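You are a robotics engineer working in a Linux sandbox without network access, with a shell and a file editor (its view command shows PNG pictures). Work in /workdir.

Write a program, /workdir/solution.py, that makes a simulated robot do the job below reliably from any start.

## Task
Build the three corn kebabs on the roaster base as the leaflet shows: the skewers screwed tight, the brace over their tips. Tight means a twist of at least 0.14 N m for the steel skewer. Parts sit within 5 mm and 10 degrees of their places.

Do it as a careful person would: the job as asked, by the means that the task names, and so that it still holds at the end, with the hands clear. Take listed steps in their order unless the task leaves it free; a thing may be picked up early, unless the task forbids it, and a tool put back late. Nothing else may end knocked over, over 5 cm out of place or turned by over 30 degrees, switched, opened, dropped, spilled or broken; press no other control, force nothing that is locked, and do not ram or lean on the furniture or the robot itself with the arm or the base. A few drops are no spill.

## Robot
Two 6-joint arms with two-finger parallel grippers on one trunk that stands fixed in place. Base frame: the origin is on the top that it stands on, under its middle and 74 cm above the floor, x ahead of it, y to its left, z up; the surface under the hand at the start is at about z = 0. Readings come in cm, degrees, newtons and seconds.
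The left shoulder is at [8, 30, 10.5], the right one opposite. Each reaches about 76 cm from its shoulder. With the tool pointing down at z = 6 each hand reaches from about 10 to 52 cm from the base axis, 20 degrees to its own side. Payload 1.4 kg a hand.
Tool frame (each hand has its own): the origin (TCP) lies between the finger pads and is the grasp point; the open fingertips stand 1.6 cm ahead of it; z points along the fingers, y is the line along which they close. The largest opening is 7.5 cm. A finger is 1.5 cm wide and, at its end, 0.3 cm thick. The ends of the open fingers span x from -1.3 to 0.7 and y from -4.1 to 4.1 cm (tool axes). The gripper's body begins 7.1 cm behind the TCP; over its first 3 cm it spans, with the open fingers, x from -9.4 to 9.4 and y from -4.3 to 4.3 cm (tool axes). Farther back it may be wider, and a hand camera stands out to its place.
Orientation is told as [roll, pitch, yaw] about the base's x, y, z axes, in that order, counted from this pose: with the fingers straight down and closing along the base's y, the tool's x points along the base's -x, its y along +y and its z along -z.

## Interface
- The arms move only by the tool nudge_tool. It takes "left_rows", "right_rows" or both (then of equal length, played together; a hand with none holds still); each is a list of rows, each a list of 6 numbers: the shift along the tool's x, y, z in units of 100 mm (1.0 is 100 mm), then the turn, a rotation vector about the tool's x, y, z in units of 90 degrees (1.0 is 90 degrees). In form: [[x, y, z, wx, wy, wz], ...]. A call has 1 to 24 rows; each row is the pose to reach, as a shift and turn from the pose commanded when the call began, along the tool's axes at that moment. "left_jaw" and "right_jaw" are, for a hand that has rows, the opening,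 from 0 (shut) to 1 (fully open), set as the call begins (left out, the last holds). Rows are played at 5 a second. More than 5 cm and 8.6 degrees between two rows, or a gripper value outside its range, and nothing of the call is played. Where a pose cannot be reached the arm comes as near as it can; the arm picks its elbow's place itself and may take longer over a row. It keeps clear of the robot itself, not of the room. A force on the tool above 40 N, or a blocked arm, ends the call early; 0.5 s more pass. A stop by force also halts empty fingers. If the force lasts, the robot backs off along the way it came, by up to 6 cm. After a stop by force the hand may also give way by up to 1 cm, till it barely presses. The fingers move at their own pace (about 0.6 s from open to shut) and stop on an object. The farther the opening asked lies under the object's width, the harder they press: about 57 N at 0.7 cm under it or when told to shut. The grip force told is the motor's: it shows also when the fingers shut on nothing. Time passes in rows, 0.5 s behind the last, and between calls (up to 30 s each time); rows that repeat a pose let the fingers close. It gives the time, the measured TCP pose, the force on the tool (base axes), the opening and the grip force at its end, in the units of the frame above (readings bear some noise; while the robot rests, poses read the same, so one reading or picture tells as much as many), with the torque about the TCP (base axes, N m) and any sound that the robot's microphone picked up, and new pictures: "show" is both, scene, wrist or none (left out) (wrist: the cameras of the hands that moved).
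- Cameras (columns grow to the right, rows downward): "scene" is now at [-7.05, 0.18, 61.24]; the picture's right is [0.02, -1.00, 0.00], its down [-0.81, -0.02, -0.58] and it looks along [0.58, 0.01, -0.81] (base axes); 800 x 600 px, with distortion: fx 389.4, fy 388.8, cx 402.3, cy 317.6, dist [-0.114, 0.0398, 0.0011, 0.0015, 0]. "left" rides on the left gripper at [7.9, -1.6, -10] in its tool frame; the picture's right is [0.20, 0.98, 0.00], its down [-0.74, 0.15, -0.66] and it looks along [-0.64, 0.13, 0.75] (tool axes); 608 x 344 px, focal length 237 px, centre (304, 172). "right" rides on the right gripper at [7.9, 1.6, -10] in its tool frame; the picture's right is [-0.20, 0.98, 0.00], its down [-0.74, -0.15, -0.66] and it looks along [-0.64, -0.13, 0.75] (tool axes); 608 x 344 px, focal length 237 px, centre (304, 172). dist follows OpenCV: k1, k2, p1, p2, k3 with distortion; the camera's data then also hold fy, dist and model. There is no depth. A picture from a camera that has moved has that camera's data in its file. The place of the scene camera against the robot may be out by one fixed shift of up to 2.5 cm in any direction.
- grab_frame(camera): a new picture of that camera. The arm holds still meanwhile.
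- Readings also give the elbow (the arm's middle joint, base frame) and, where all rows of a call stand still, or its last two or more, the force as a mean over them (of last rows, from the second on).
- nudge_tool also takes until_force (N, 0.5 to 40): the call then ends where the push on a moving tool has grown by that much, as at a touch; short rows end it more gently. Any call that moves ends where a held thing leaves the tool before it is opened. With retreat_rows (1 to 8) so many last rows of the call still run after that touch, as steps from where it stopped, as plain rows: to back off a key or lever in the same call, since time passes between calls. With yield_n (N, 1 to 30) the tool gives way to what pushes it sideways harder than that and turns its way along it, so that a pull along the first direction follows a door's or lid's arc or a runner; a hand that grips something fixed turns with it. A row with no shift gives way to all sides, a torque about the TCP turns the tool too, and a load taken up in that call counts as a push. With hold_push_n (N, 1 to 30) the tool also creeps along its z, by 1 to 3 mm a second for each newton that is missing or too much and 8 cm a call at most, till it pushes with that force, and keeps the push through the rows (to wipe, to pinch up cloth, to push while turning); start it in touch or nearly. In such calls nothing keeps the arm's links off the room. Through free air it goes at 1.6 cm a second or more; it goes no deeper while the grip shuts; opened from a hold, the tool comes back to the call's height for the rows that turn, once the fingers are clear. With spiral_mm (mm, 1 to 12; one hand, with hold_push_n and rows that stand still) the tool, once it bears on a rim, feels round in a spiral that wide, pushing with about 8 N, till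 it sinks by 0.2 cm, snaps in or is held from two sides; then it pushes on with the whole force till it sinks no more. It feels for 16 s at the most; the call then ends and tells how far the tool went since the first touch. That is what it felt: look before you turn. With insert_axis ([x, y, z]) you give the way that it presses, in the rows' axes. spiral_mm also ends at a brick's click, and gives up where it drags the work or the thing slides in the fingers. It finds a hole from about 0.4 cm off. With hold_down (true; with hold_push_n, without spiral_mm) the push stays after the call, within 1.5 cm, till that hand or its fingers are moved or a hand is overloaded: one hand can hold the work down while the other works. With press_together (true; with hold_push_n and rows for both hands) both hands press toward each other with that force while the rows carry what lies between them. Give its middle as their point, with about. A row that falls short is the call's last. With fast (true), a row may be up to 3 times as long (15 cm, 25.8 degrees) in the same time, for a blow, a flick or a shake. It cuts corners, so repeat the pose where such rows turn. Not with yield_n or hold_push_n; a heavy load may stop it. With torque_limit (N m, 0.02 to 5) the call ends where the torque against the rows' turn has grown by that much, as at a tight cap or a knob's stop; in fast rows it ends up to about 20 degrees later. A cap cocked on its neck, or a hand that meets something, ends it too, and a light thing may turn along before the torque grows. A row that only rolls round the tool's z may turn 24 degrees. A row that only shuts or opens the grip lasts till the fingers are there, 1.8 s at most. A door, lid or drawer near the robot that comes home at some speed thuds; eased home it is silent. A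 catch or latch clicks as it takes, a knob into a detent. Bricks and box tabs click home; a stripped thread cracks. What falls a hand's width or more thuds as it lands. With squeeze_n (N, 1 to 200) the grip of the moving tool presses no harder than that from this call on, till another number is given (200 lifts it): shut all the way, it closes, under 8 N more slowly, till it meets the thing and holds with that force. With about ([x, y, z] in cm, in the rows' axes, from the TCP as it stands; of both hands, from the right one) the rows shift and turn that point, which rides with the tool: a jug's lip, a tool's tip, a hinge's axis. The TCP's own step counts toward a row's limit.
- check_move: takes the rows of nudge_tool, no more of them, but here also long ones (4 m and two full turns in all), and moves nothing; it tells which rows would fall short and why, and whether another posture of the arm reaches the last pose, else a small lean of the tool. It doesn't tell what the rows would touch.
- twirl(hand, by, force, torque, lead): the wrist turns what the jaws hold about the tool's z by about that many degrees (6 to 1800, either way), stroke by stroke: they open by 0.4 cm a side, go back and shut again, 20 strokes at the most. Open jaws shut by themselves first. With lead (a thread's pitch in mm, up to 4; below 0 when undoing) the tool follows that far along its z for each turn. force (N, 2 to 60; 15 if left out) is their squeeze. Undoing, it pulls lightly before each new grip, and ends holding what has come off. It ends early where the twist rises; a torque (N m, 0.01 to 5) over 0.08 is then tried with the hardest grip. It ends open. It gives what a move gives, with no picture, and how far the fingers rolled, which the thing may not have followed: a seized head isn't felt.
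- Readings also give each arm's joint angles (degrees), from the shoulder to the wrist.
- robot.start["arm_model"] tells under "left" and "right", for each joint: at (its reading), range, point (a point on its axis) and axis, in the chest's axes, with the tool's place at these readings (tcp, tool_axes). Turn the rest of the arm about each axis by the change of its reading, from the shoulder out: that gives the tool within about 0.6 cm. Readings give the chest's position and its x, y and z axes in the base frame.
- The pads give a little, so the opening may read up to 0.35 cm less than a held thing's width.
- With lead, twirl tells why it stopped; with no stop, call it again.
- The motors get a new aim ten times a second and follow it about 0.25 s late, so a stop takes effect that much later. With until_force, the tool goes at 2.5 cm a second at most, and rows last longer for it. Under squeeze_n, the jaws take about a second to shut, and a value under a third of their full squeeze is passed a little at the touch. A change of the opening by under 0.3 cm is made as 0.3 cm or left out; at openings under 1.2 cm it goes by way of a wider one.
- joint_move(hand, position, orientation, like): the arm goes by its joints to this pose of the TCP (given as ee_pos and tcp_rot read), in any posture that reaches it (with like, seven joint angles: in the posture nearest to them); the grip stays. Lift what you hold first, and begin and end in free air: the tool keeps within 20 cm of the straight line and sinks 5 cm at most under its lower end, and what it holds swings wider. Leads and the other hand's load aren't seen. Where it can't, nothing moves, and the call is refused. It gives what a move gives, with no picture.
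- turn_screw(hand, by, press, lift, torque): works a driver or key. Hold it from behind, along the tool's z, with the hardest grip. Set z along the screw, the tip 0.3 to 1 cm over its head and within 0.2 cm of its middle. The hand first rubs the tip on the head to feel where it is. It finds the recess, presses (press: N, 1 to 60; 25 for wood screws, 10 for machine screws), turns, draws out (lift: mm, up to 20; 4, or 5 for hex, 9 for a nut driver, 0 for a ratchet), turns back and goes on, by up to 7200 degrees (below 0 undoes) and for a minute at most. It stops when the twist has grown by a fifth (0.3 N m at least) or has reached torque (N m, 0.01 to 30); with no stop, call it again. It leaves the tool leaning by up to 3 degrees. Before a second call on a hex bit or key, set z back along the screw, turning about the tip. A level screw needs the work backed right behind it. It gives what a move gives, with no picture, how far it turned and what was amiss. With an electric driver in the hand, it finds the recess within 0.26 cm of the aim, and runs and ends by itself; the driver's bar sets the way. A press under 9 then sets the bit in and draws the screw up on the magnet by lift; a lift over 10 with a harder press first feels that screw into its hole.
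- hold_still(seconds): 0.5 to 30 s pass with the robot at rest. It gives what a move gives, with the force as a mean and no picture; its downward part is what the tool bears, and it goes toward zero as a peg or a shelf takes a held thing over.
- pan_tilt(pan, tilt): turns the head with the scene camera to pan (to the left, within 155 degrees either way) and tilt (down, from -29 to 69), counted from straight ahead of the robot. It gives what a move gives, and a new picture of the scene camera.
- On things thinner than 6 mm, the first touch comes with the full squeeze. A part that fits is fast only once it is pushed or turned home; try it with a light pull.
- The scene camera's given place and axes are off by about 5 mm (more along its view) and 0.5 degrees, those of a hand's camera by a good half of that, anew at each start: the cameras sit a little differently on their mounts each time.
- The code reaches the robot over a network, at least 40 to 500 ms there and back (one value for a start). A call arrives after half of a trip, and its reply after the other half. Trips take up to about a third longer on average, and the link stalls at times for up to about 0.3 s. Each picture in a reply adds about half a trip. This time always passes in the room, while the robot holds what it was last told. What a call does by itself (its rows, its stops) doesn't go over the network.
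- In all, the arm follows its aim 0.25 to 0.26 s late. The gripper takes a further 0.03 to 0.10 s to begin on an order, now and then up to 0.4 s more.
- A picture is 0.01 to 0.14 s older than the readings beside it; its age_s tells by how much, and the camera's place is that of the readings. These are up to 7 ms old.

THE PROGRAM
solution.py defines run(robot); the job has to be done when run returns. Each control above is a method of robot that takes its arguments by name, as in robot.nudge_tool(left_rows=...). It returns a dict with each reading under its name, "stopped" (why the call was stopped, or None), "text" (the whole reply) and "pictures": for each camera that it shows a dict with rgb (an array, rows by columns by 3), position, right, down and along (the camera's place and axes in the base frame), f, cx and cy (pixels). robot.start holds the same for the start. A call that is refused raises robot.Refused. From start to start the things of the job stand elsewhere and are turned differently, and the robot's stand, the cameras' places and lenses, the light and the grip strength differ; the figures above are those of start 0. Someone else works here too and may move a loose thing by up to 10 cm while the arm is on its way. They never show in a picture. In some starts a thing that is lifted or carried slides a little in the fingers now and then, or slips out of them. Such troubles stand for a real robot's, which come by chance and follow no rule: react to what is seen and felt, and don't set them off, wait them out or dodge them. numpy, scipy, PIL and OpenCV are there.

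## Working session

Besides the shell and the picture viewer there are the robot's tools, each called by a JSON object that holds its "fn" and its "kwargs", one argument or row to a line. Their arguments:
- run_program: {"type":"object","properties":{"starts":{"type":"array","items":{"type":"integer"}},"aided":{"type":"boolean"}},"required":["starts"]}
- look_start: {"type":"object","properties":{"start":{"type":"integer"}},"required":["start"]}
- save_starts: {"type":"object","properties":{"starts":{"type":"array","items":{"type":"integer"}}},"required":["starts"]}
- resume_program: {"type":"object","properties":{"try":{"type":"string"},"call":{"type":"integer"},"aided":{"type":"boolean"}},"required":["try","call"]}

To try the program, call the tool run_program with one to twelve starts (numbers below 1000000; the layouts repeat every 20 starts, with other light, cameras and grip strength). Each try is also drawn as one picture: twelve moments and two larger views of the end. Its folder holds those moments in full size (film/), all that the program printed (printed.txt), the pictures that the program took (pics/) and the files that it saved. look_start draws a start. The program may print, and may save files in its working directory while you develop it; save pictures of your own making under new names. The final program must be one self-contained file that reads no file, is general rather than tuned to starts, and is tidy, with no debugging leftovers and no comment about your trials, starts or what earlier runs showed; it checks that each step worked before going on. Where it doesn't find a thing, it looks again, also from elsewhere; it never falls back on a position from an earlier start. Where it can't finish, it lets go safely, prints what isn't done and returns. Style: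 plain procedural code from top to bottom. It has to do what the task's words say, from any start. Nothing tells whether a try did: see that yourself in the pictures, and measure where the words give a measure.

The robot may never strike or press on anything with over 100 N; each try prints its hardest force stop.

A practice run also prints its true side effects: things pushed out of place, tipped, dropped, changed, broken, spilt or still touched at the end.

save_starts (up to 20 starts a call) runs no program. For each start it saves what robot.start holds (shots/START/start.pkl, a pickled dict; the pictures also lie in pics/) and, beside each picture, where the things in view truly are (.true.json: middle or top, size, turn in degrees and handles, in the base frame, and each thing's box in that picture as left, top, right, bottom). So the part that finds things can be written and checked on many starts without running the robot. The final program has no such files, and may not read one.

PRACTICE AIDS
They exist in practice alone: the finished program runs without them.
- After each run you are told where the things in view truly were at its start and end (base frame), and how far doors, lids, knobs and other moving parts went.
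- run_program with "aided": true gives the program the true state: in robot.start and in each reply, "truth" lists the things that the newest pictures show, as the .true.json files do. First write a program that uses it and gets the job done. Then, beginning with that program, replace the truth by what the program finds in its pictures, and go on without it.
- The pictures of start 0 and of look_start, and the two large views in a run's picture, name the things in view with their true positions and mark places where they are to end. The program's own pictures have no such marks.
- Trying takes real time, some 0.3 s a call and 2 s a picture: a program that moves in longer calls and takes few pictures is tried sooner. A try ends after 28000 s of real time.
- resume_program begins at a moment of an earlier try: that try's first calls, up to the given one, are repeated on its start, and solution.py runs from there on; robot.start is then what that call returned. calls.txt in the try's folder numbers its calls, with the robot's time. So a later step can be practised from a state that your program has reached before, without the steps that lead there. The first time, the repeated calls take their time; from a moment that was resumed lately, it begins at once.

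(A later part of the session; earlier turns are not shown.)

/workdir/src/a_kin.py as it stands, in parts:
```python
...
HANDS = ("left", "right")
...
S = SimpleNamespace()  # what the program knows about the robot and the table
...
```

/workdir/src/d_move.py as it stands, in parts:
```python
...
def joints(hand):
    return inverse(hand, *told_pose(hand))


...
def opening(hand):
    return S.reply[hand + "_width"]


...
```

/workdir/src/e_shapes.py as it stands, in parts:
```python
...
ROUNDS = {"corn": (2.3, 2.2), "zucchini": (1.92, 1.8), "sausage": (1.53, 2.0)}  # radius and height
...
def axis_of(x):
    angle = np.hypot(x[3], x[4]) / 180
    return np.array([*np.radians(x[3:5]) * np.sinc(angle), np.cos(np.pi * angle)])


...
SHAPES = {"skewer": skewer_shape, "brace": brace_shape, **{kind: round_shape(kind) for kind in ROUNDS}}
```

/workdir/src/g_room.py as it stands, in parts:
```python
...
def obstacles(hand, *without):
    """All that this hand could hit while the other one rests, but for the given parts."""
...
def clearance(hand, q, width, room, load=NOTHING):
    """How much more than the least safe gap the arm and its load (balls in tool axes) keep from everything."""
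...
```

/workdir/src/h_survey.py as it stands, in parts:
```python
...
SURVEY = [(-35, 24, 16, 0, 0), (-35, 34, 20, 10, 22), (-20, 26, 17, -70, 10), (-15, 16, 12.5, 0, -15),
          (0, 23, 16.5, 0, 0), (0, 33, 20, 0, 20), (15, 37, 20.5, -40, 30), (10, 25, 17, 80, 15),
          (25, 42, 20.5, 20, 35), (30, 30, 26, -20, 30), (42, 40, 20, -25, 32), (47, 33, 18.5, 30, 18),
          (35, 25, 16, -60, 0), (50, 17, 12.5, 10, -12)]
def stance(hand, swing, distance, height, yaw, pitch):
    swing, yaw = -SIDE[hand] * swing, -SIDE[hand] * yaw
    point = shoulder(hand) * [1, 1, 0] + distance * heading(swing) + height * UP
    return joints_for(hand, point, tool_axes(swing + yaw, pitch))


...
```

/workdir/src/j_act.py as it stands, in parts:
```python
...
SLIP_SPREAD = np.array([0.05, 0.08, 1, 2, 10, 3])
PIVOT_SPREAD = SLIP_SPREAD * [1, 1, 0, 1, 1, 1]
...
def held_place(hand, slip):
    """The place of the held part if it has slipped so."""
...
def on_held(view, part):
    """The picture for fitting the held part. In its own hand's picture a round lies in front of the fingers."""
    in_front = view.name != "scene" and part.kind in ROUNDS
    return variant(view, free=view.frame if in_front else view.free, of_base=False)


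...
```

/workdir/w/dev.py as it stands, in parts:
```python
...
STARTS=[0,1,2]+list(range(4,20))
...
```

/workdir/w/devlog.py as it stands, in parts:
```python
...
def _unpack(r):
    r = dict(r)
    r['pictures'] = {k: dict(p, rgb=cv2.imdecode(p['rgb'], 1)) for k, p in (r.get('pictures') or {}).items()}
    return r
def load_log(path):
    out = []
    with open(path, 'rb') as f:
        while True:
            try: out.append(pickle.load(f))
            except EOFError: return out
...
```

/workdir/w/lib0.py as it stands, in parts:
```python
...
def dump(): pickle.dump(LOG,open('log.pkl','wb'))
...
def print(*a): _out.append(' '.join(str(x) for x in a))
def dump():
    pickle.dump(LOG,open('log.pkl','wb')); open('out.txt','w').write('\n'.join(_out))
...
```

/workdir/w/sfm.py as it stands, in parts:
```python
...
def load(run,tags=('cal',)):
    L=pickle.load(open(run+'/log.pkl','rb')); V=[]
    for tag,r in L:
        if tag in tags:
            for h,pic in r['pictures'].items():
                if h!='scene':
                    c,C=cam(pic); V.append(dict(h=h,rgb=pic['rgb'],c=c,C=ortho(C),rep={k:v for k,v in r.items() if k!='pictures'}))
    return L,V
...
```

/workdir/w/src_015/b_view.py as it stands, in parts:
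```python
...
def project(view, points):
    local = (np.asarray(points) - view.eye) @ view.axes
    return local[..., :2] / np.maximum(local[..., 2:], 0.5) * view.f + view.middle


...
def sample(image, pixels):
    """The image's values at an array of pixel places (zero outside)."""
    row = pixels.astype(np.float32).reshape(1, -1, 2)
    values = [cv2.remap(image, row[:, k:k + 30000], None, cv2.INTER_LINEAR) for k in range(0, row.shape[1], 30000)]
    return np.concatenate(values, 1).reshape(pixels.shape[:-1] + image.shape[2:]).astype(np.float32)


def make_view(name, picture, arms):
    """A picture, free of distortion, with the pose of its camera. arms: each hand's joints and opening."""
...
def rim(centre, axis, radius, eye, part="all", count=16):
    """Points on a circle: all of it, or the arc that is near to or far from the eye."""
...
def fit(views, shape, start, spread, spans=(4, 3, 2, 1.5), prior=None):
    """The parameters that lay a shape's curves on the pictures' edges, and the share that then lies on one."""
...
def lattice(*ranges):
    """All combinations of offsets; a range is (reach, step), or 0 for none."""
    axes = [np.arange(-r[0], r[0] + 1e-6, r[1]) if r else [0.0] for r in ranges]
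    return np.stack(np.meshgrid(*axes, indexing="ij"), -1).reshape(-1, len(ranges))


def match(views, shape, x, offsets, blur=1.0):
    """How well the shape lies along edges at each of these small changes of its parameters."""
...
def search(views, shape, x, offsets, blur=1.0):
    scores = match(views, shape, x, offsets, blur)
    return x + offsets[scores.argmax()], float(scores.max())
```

```bash
cd /workdir && cat > w/t35.py <<'E'
exec(open('w/dev.py').read())
R=[]
for k in STARTS:
    for p in pickle.load(open('w/cal/M%d.pkl'%k,'rb'))[2]: R.append((p.kind,k,p.share,p.col))
for kind in SHAPES:
    print(kind,'share',np.sort([r[2] for r in R if r[0]==kind])[:6],'col',np.sort([r[3] for r in R if r[0]==kind])[:6] if kind in ROUNDS else '')
H=pickle.load(open('w/cal/H017_start2.pkl','rb'));vars(S).update(H[-1]['state'])
for h in HANDS: print([round(float(clearance(h,stance(h,*p),7.5,obstacles(h))),1) for p in SURVEY])
E
python3 w/t35.py
```

```text
skewer share [0.66 0.68 0.7  0.72 0.74 0.74] col 
brace share [0.73 0.74 0.74 0.74 0.76 0.76] col 
corn share [0.67 0.68 0.72 0.74 0.74 0.75] col [0.51 0.59 0.7  0.72 0.74 0.76]
zucchini share [0.75 0.77 0.77 0.78 0.79 0.8 ] col [0.68 0.72 0.72 0.74 0.75 0.78]
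sausage share [0.66 0.66 0.67 0.72 0.73 0.75] col [0.33 0.41 0.53 0.63 0.72 0.76]
[5.9, 8.9, 11.3, -inf, 5.8, 8.8, 8.0, 12.5, 4.0, 6.9, 2.2, 4.0, 4.9, 3.1]
[6.2, 9.1, 11.5, 2.5, 6.1, 8.9, 11.2, 12.6, 10.2, 6.9, 3.5, 6.2, 8.4, 3.2]
```

```bash
cd /workdir && cat > w/hd.py <<'E'
exec(open('/workdir/w/dev.py').read())
def cases(name,what='held'):
    L=load_log('/workdir/runs/%s/log.pkl'%name)
    for d in pickle.load(open('/workdir/w/cal/H%s.pkl'%name,'rb')):
        if d['what']!=what: continue
        vars(S).update(d['state']);S.reply=d['reply'];hand=d['hand'];n=d['n'];S.robot=SimpleNamespace(n=n,f=None)
        arms={h:(joints(h),opening(h)) for h in HANDS}
        pic=lambda n,h: make_view(h,_unpack(L[n][2])['pictures'][h],arms)
        T=S.robot.truth=[t for m in (n,n-d['both']) for t in L[m][2].get('truth') or []]
        yield SimpleNamespace(part=S.held[hand],wrist=pic(n-d['both'],hand),scene=pic(n,'scene') if d['both'] else None,T=T,**d)
def terr(c,kind,x):
    T=[np.array(t['centre']) for t in c.T if kind in t['name'] and 'brace' not in t['name'] and 'board' not in t['name']]
    m=x[:3]+axis_of(x)*(ROUNDS[kind][1]/2 if kind in ROUNDS else 6.75)
    return min((t-m for t in T),key=norm) if T else np.full(3,np.nan)
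E
cat > w/t36.py <<'E'
exec(open('w/hd.py').read())
def hole_shows(view,kind,x):
    axis=axis_of(x);face=x[:3]+axis*ROUNDS[kind][1]*((view.eye-x[:3])@axis>0)
    b=sample(view.image,project(view,np.vstack([face,rim(face,axis,0.85,view.eye,count=4)]))).max(1)
    return float(np.clip(1-b[0]/(b[1:].min()+1),0,1))
R=[]
for name in sys.argv[1:]:
  for c in cases(name):
    p=c.part
    if p.kind not in ROUNDS: continue
    v=on_held(c.wrist,p);h=c.hand
    shape=lambda s,view:SHAPES[p.kind](held_place(h,s),view)
    s0,sh0=fit([v],shape,p.slip*[1,1,0,1,1,1]*(abs(p.slip[2])<.3),PIVOT_SPREAD,prior=np.zeros(6))
    tries=[search([v],shape,np.r_[0,0,d,0,a,0],lattice(0,0,(0.3,0.06),0,(3,0.75),0),1.5) for d in np.arange(-2.4,1,0.6) for a in range(-24,25,6)]
    s1,sh1=fit([v],shape,max(tries,key=lambda f:f[1])[0],SLIP_SPREAD,prior=np.zeros(6))
    x0,x1=held_place(h,s0),held_place(h,s1)
    R.append((name[-2:],c.n,p.kind,np.degrees(np.arccos(-p.gripped[1][2,2])),sh0,hole_shows(v,p.kind,x0),sh1,hole_shows(v,p.kind,x1),s1[2],s1[4],s0[4],*terr(c,p.kind,x0)))
pickle.dump(R,open('w/r%s.pkl'%sys.argv[1],'wb'))
E
(python3 w/t36.py 017_start0 017_start5 017_start12 017_start2 & python3 w/t36.py 017_start1 017_start7 017_start18; wait) 2>&1 | tail; python3 - <<'E'
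import pickle,numpy as np
np.set_printoptions(precision=2,suppress=True,linewidth=200)
R=sum((pickle.load(open('/workdir/w/r017_start%d.pkl'%k,'rb')) for k in (0,1)),[])
for kind in('corn','zucchini','sausage'):
    A=np.array([r[3:] for r in R if r[2]==kind]);print(kind,len(A),'share0',np.percentile(A[:,1],[0,2,10,50]),'hole0',np.percentile(A[:,2],[0,2,10,50]),'z err',np.nanpercentile(A[:,-1],[2,50,98]))
print('alt differs')
for r in R:
    if abs(r[8])>.3 or abs(r[9]-r[10])>6 or r[5]<.2: print(*r[:3],np.array(r[3:]))
E
```

```text
corn 243 share0 [0.24 0.35 0.47 0.64] hole0 [0.   0.   0.   0.69] z err [-0.24  0.04  0.26]
zucchini 112 share0 [0.36 0.4  0.61 0.78] hole0 [0.   0.   0.21 0.49] z err [-0.23  0.03  0.18]
sausage 109 share0 [0.38 0.44 0.58 0.71] hole0 [0.   0.   0.22 0.49] z err [-0.22 -0.01  0.2 ]
alt differs
t0 445 corn [31.06  0.76  0.68  0.7   0.   -0.08 12.59 -0.28 -0.03  0.04  0.06]
t0 592 zucchini [30.34  0.85  0.32  0.61  0.   -0.74 23.64  0.76 -0.01 -0.13  0.09]
t0 604 zucchini [30.34  0.8   0.26  0.58  0.   -0.75 22.34  0.98 -0.16  0.08  0.08]
t0 621 sausage [30.82  0.68  0.14  0.55  0.   -0.88 23.97 -6.5   0.   -0.03  0.01]
t5 510 zucchini [30.84  0.84  0.35  0.51  0.   -0.8  24.69 -0.4  -0.04 -0.1   0.21]
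t5 693 corn [30.72  0.7   0.54  0.4   0.    0.06  7.9   0.02 -0.09 -0.08 -0.07]
t5 957 corn [31.59  0.51  0.    0.49  0.   -0.06 11.65  5.85  0.28 -0.49 -0.14]
t5 959 corn [31.59  0.63  0.    0.62  0.    0.    6.12  6.09  0.25 -0.42 -0.08]
t5 967 corn [31.59  0.43  0.    0.52  0.   -1.   20.12  7.72  0.35 -0.16 -0.16]
t5 971 corn [31.59  0.53  0.    0.56  0.   -0.97 21.44  6.5   0.36 -0.16 -0.24]
t5 975 corn [31.59  0.53  0.    0.48  0.   -1.02 20.31  5.41  0.34 -0.29 -0.28]
t5 979 corn [31.59  0.45  0.    0.62  0.   -1.01 24.13  5.32  0.16 -0.34 -0.2 ]
t5 984 corn [31.59  0.4   0.    0.61  0.   -0.85 21.55 -3.73  0.18 -0.24 -0.07]
t5 1019 corn [34.36  0.61  0.    0.66  0.76 -0.07  4.79  7.39  0.1  -0.05 -0.07]
12 688 corn [31.51  0.59  0.88  0.73  0.   -0.54 23.19  4.82 -0.06 -0.15  0.08]
12 690 corn [31.51  0.68  0.83  0.71  0.   -0.53 24.48  1.15 -0.16 -0.19  0.09]
t2 502 corn [30.96  0.51  0.78  0.56  0.   -0.16 16.13  3.42 -0.02  0.12  0.02]
t2 504 corn [30.96  0.62  0.    0.63  0.82  0.    4.01 16.63 -0.02  0.15  0.05]
t2 511 corn [30.96  0.71  0.    0.55  0.69 -0.01  6.8  17.3   0.06  0.08  0.01]
t2 517 corn [30.96  0.67  0.    0.5   0.39  0.04  5.02 16.73 -0.02 -0.12 -0.02]
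t2 537 corn [30.96  0.75  0.75  0.73  0.   -0.1  17.09  7.09 -0.06  0.11 -0.03]
t2 645 sausage [31.3   0.69  0.69  0.9   0.    0.25 26.46  0.18  0.02  0.22 -0.01]
t2 647 sausage [31.3   0.38  0.3   0.69  0.72  0.03  0.03 22.62  0.13  0.15 -0.05]
t2 837 corn [31.51  0.38  0.    0.55  0.75 -0.31  0.68  1.05  0.    0.07 -0.26]
t2 841 corn [31.51  0.47  0.    0.51  0.69 -0.31  1.34 -2.35 -0.05 -0.11 -0.23]
t2 844 corn [31.51  0.59  0.    0.62  0.65 -0.28  2.05 -8.44 -0.24 -0.   -0.22]
t2 848 corn [31.51  0.37  0.    0.61  0.67 -0.28  2.06 -5.8  -0.08  0.03 -0.22]
t2 852 corn [31.51  0.42  0.    0.56  0.68 -0.3   1.03 -9.53 -0.18  0.01 -0.29]
t1 407 corn [30.74  0.35  0.2   0.63  0.76 -0.07 -0.    4.88  0.11  0.05 -0.11]
t1 415 corn [30.74  0.53  0.04  0.74  0.5  -0.07 -0.49  6.91  0.13 -0.07 -0.1 ]
t1 419 corn [30.74  0.65  0.08  0.64  0.    0.07  3.34  7.63  0.12 -0.21 -0.05]
t1 421 corn [30.74  0.66  0.04  0.68  0.    0.07  3.72  7.79  0.07 -0.25 -0.03]
t1 542 corn [30.68  0.29  0.25  0.51  0.    0.23  4.74 -2.03  0.04 -0.01 -0.24]
t1 552 corn [30.68  0.31  0.35  0.57  0.    0.23  3.75 -3.1  -0.12  0.13 -0.01]
t1 570 zucchini [36.32  0.45  0.    0.66  0.68  0.18 -0.39  2.93  0.05  0.08  0.07]
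t1 572 zucchini [36.32  0.43  0.    0.69  0.67  0.17 -0.29  3.86  0.11  0.02  0.13]
t1 576 zucchini [36.32  0.41  0.    0.7   0.56  0.18  0.08  4.9   0.07  0.05  0.19]
t1 581 zucchini [36.32  0.38  0.    0.62  0.61  0.18  0.05  5.18  0.01  0.14  0.07]
t1 589 zucchini [36.32  0.4   0.    0.61  0.59  0.17  0.48  5.   -0.02  0.15  0.09]
t1 591 zucchini [36.32  0.36  0.    0.62  0.6   0.18 -0.14  5.07 -0.02  0.2   0.11]
t1 657 zucchini [30.08  0.67  0.18  0.7   0.18  0.01  0.42  0.41 -0.17 -0.07 -0.05]
t1 659 zucchini [30.08  0.72  0.14  0.48  0.   -0.75 24.69  0.39 -0.2  -0.08 -0.12]
t1 681 sausage [30.02  0.43  0.18  0.64  0.25 -0.08  1.9  -1.61 -0.1   0.14 -0.22]
t1 772 corn [29.18  0.59  0.03  0.61  0.47 -0.11  1.43  4.08 -0.06  0.23 -0.2 ]
t1 774 corn [29.18  0.56  0.04  0.64  0.42 -0.09  2.58  4.04 -0.02  0.17 -0.2 ]
t1 779 corn [29.18  0.35  0.    0.68  0.61 -0.26 -1.56  5.41  0.02 -0.13 -0.14]
t1 784 corn [29.18  0.43  0.    0.77  0.6  -0.26 -1.97  0.13 -0.1  -0.21 -0.2 ]
t1 788 corn [29.18  0.41  0.    0.67  0.59 -0.25 -0.38  1.39 -0.09 -0.18 -0.24]
t1 791 corn [29.18  0.4   0.    0.74  0.6  -0.27 -1.62  0.75 -0.01 -0.03 -0.24]
t1 796 corn [29.18  0.24  0.    0.67  0.59 -0.26 -0.02  1.79 -0.09 -0.14 -0.26]
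t1 833 corn [30.18  0.63  0.53  0.53  0.   -1.01 21.52 -0.02 -0.15  0.13  0.02]
t7 389 corn [31.88  0.66  0.81  0.78  0.    0.86 12.13  1.3   0.1   0.17  0.09]
t7 395 corn [31.88  0.59  0.54  0.54  0.02  0.03  7.55  0.97  0.01 -0.03  0.03]
t7 401 corn [31.88  0.62  0.6   0.56  0.12  0.03  7.14 -0.83 -0.1  -0.13  0.07]
t7 410 corn [31.88  0.64  0.63  0.58  0.    0.05  7.33 -0.64 -0.08 -0.08 -0.03]
t7 412 corn [31.88  0.72  0.64  0.49  0.    0.04  7.55 -0.98 -0.08 -0.15 -0.11]
t7 429 corn [31.21  0.65  0.67  0.52  0.53  0.    5.58 -0.93 -0.   -0.09  0.1 ]
t7 555 zucchini [30.91  0.84  0.15  0.63  0.   -0.74 22.48 -0.16 -0.    0.    0.  ]
t7 563 zucchini [30.91  0.8   0.14  0.66  0.   -0.74 22.6  -0.    0.05  0.05  0.05]
t7 565 zucchini [30.91  0.77  0.09  0.77  0.09 -0.01  0.36  0.3  -0.05  0.12  0.05]
t7 648 sausage [30.27  0.82  0.23  0.73  0.   -0.58 22.13  0.74 -0.14 -0.07  0.12]
t7 652 sausage [30.27  0.87  0.2   0.73  0.   -0.58 21.81  0.8  -0.17 -0.07  0.12]
t7 734 sausage [87.65  0.71  0.19  0.75  0.16 -0.04 -0.82 -1.08  0.01  0.11 -0.09]
t7 767 sausage [59.96  0.68  0.    0.76  0.    0.06 -2.64 -4.86 -0.13  0.05  0.02]
t7 769 sausage [59.96  0.67  0.    0.74  0.    0.07 -2.43 -4.83 -0.34  0.1  -0.21]
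t7 774 sausage [59.96  0.5   0.    0.48  0.   -0.03 -5.74 -4.71 -0.06 -0.04 -0.13]
t7 778 sausage [59.96  0.47  0.    0.68  0.   -0.19 -0.25 -4.88 -0.04  0.02 -0.21]
t7 780 sausage [59.96  0.43  0.    0.49  0.   -0.06 -5.44 -5.1  -0.09 -0.05 -0.19]
t7 801 corn [30.74  0.49  0.46  0.62  0.   -0.14 14.1   6.48  0.02 -0.01  0.12]
t7 803 corn [30.74  0.53  0.    0.65  0.   -0.14 13.88 15.65  0.1   0.06  0.08]
t7 813 corn [30.74  0.53  0.    0.62  0.42 -0.02  8.35 13.8   0.03  0.05  0.16]
t7 819 corn [30.74  0.56  0.    0.62  0.45 -0.02  8.12 18.12 -0.05 -0.02  0.11]
t7 821 corn [30.74  0.59  0.    0.64  0.41 -0.03  8.61 18.15 -0.08 -0.08  0.12]
18 538 corn [31.26  0.66  0.    0.66  0.83 -0.13 -0.14  5.27  0.34  0.19 -0.15]
18 540 corn [31.26  0.63  0.    0.69  0.   -0.07 15.01  4.17  0.32  0.21 -0.19]
18 549 corn [31.26  0.52  0.    0.48  0.    0.01  4.12  4.12  0.29 -0.14 -0.12]
18 553 corn [31.26  0.52  0.    0.52  0.    0.    4.1   3.64  0.36 -0.07 -0.1 ]
18 555 corn [31.26  0.48  0.    0.44  0.    0.01  4.35  4.46  0.4  -0.03 -0.18]
18 917 corn [30.26  0.3   0.34  0.62  0.1   0.22 11.48  1.77  0.02 -0.06  0.22]
18 919 corn [30.26  0.48  0.    0.53  0.51  0.2  10.82 14.4   0.09  0.06  0.26]
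18 928 corn [30.26  0.44  0.    0.49  0.35  0.23  5.94 14.76 -0.01  0.01  0.32]
18 937 corn [30.26  0.53  0.    0.8   0.77  0.14  0.36 14.43  0.06  0.11  0.29]
18 946 corn [30.26  0.36  0.43  0.56  0.    0.28  5.07 -2.82 -0.13  0.09  0.21]
18 1001 corn [20.31  0.61  0.78  0.62  0.73  0.33  2.99  3.87  0.08  0.03  0.11]
```

```bash
cd /workdir && python3 - <<'E'
import re,glob,numpy as np
np.set_printoptions(precision=2,suppress=True,linewidth=200)
for d in sorted(glob.glob('runs/017_start*')):
    o=[];pr=[]
    for l in open(d+'/out.txt'):
        m=re.match(r'    held skewer n (\d+) slip \[(.*?)\] \[(.*?)\] share (\S+).*true-est \[(.*?)\]',l)
        if m:
            s,f,e=(np.array(m[i].split(),float) for i in (2,3,5))
            if abs(e).max()<2: o.append('%.2f/%.2f'%(f[0]-s[2],e[2]))
        if l.startswith('take skewer'): o.append('|')
        if l.startswith('    press') and o and last=='skewer': pr.append(float(l.split('[')[1].split(']')[0].split()[2]))
        if l.startswith('take'): last=l.split()[1]
    print(d[-7:],*o,'\n    press',np.array(pr))
E
grep -h -E "^turn|stroke" runs/017_start2/out.txt | cut -c1-90 | head -24; grep -h "stroke" runs/017_start*/out.txt | grep True | awk '{printf "%s ", $4}'
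```

```text
_start0 | 0.01/0.02 0.01/0.01 0.00/-0.01 0.00/-0.06 0.00/0.05 | 0.12/-0.01 0.00/0.01 -0.27/0.03 -0.27/0.03 -0.27/-0.02 -0.27/-0.02 -0.27/-0.00 | 0.02/-0.00 0.01/-0.11 -0.11/-0.12 -0.11/-0.09 -0.11/0.03 
    press [-0.8  -0.68 -0.7 ]
_start1 | 0.02/0.00 0.01/-0.13 0.00/-0.14 -0.00/-0.10 0.00/-0.11 0.00/-0.13 0.01/-0.04 | 0.06/-0.01 0.08/-0.12 -0.06/-0.27 -0.06/-0.28 -0.06/-0.31 -0.06/-0.26 -0.06/-0.18 -0.07/-0.13 | 0.05/-0.01 0.06/-0.10 -0.08/-0.19 -0.08/-0.23 -0.08/-0.19 -0.09/-0.11 
    press [-0.87  0.09  0.12  0.12  0.1   0.12  0.11 -0.67 -0.65]
start12 | 0.15/0.05 0.14/-0.05 -0.00/-0.05 0.00/-0.02 0.00/0.05 | 0.09/0.00 0.08/-0.12 -0.05/-0.14 -0.05/-0.10 -0.05/-0.03 | 0.10/-0.01 0.08/-0.05 
    press [-0.78 -0.69 -0.78]
start18 | -0.03/-0.02 -0.03/-0.05 -0.03/-0.02 -0.03/-0.06 -0.03/0.05 | 0.09/-0.05 0.07/-0.12 -0.01/-0.11 -0.01/-0.07 -0.02/-0.08 -0.01/-0.07 -0.02/-0.01 | 0.06/-0.07 0.06/-0.11 -0.06/-0.03 
    press [-0.81 -0.74 -0.75]
_start2 | -0.02/-0.05 -0.02/-0.05 -0.03/-0.15 -0.03/-0.13 -0.03/-0.15 -0.03/-0.03 -0.02/0.00 | 0.07/-0.04 0.06/-0.10 -0.05/-0.09 -0.05/-0.18 -0.05/-0.06 -0.05/-0.14 -0.05/-0.15 -0.05/-0.13 -0.05/-0.03 | 0.09/-0.06 0.08/-0.08 
    press [-0.02 -0.03 -0.01 -0.01 -0.01 -0.01 -0.74  0.01  0.06  0.05  0.05  0.05  0.05 -0.74 -0.69]
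_start5 | 0.04/0.01 0.03/0.00 0.00/0.00 0.02/0.05 0.01/0.01 0.02/0.15 | 0.04/-0.00 0.04/-0.12 -0.10/-0.09 -0.10/-0.04 -0.11/0.05 | 0.07/-0.00 0.06/-0.01 -0.06/-0.05 -0.08/-0.06 -0.07/0.08 
    press [-0.85 -0.73 -0.75]
_start7 | 0.07/0.02 0.07/-0.04 -0.03/0.03 -0.04/0.06 -0.04/-0.04 -0.04/-0.06 -0.03/0.09 | 0.03/-0.03 0.03/-0.12 -0.10/0.00 -0.10/-0.07 -0.10/-0.03 -0.10/0.04 | 0.05/-0.02 0.04/-0.09 -0.07/-0.06 -0.07/-0.10 -0.07/0.01 -0.08/0.06 
    press [-0.78 -0.71 -0.72]
turn left [ 36.24 -98.76] n 116 t 183.7
    stroke 0.44 False 135 [-0.02  0.01  0.03] [-5.   2.5  0.3]
    stroke 0.41 False 135 [-0.06  0.03  0.03] [-1.7  0.9 -0.2]
    stroke 0.41 False 135 [-0.01  0.03  0.03] [-1.7  0.2  0.1]
    stroke 0.41 False 135 [-0.06 -0.01  0.02] [-2.1  0.9  0.4]
    stroke 0.41 False 135 [0.2  0.05 0.05] [ 4.7 -2.   2.7]
    stroke 0.41 False 135 [-0.14 -0.02  0.03] [-5.6  2.4  1. ]
    stroke 0.41 False 135 [-0.1  -0.01  0.04] [-2.1  1.6  0.2]
    stroke 0.41 False 135 [0.04 0.08 0.05] [ 2.1 -1.9  0. ]
    stroke 0.41 False 135 [-0.01  0.11  0.  ] [-4.7  2.   1. ]
turn left [-123.76 -158.76] n 162 t 313.8
    stroke 2.48 True 10 [-0.15 -0.15 -0.21] [-1.3  3.1 -1.3]
    stroke 2.52 True 0 [-0.07 -0.05 -0.12] [ 1.1 -0.7 -2. ]
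turn left [  55.78 -124.22] n 251 t 435.4
    stroke 0.44 False 180 [0.01 0.07 0.02] [-0.5  1.2  0.2]
    stroke 0.41 False 180 [0.01 0.04 0.05] [-0.1  0.   0. ]
    stroke 0.41 False 180 [-0.02 -0.06  0.03] [-0.9  1.1  0.3]
    stroke 0.41 False 180 [0.06 0.02 0.07] [-0.6  0.1 -0.2]
    stroke 0.41 False 180 [0.04 0.02 0.08] [2.1 1.  0.9]
    stroke 0.41 False 180 [ 0.02 -0.03  0.05] [-2.4  2.1 -0.4]
    stroke 0.41 False 180 [ 0.1   0.08 -0.01] [-0.2  1.3  0. ]
turn left [-104.22 -164.22] n 299 t 562.9
    stroke 2.52 True 20 [-0.04  0.03 -0.09] [-0.7  2.   0.3]
    stroke 2.52 True 15 [-0.11 -0.08 -0.19] [-0.6  2.  -0.2]
10 0 5 5 15 0 10 5 10 0 10 0 15 0 10 0 20 0 15 0 15 5 15 5 10 0 20 15 15 0 10 0 10 0 20 0 10 5 10 0 20 0 
```

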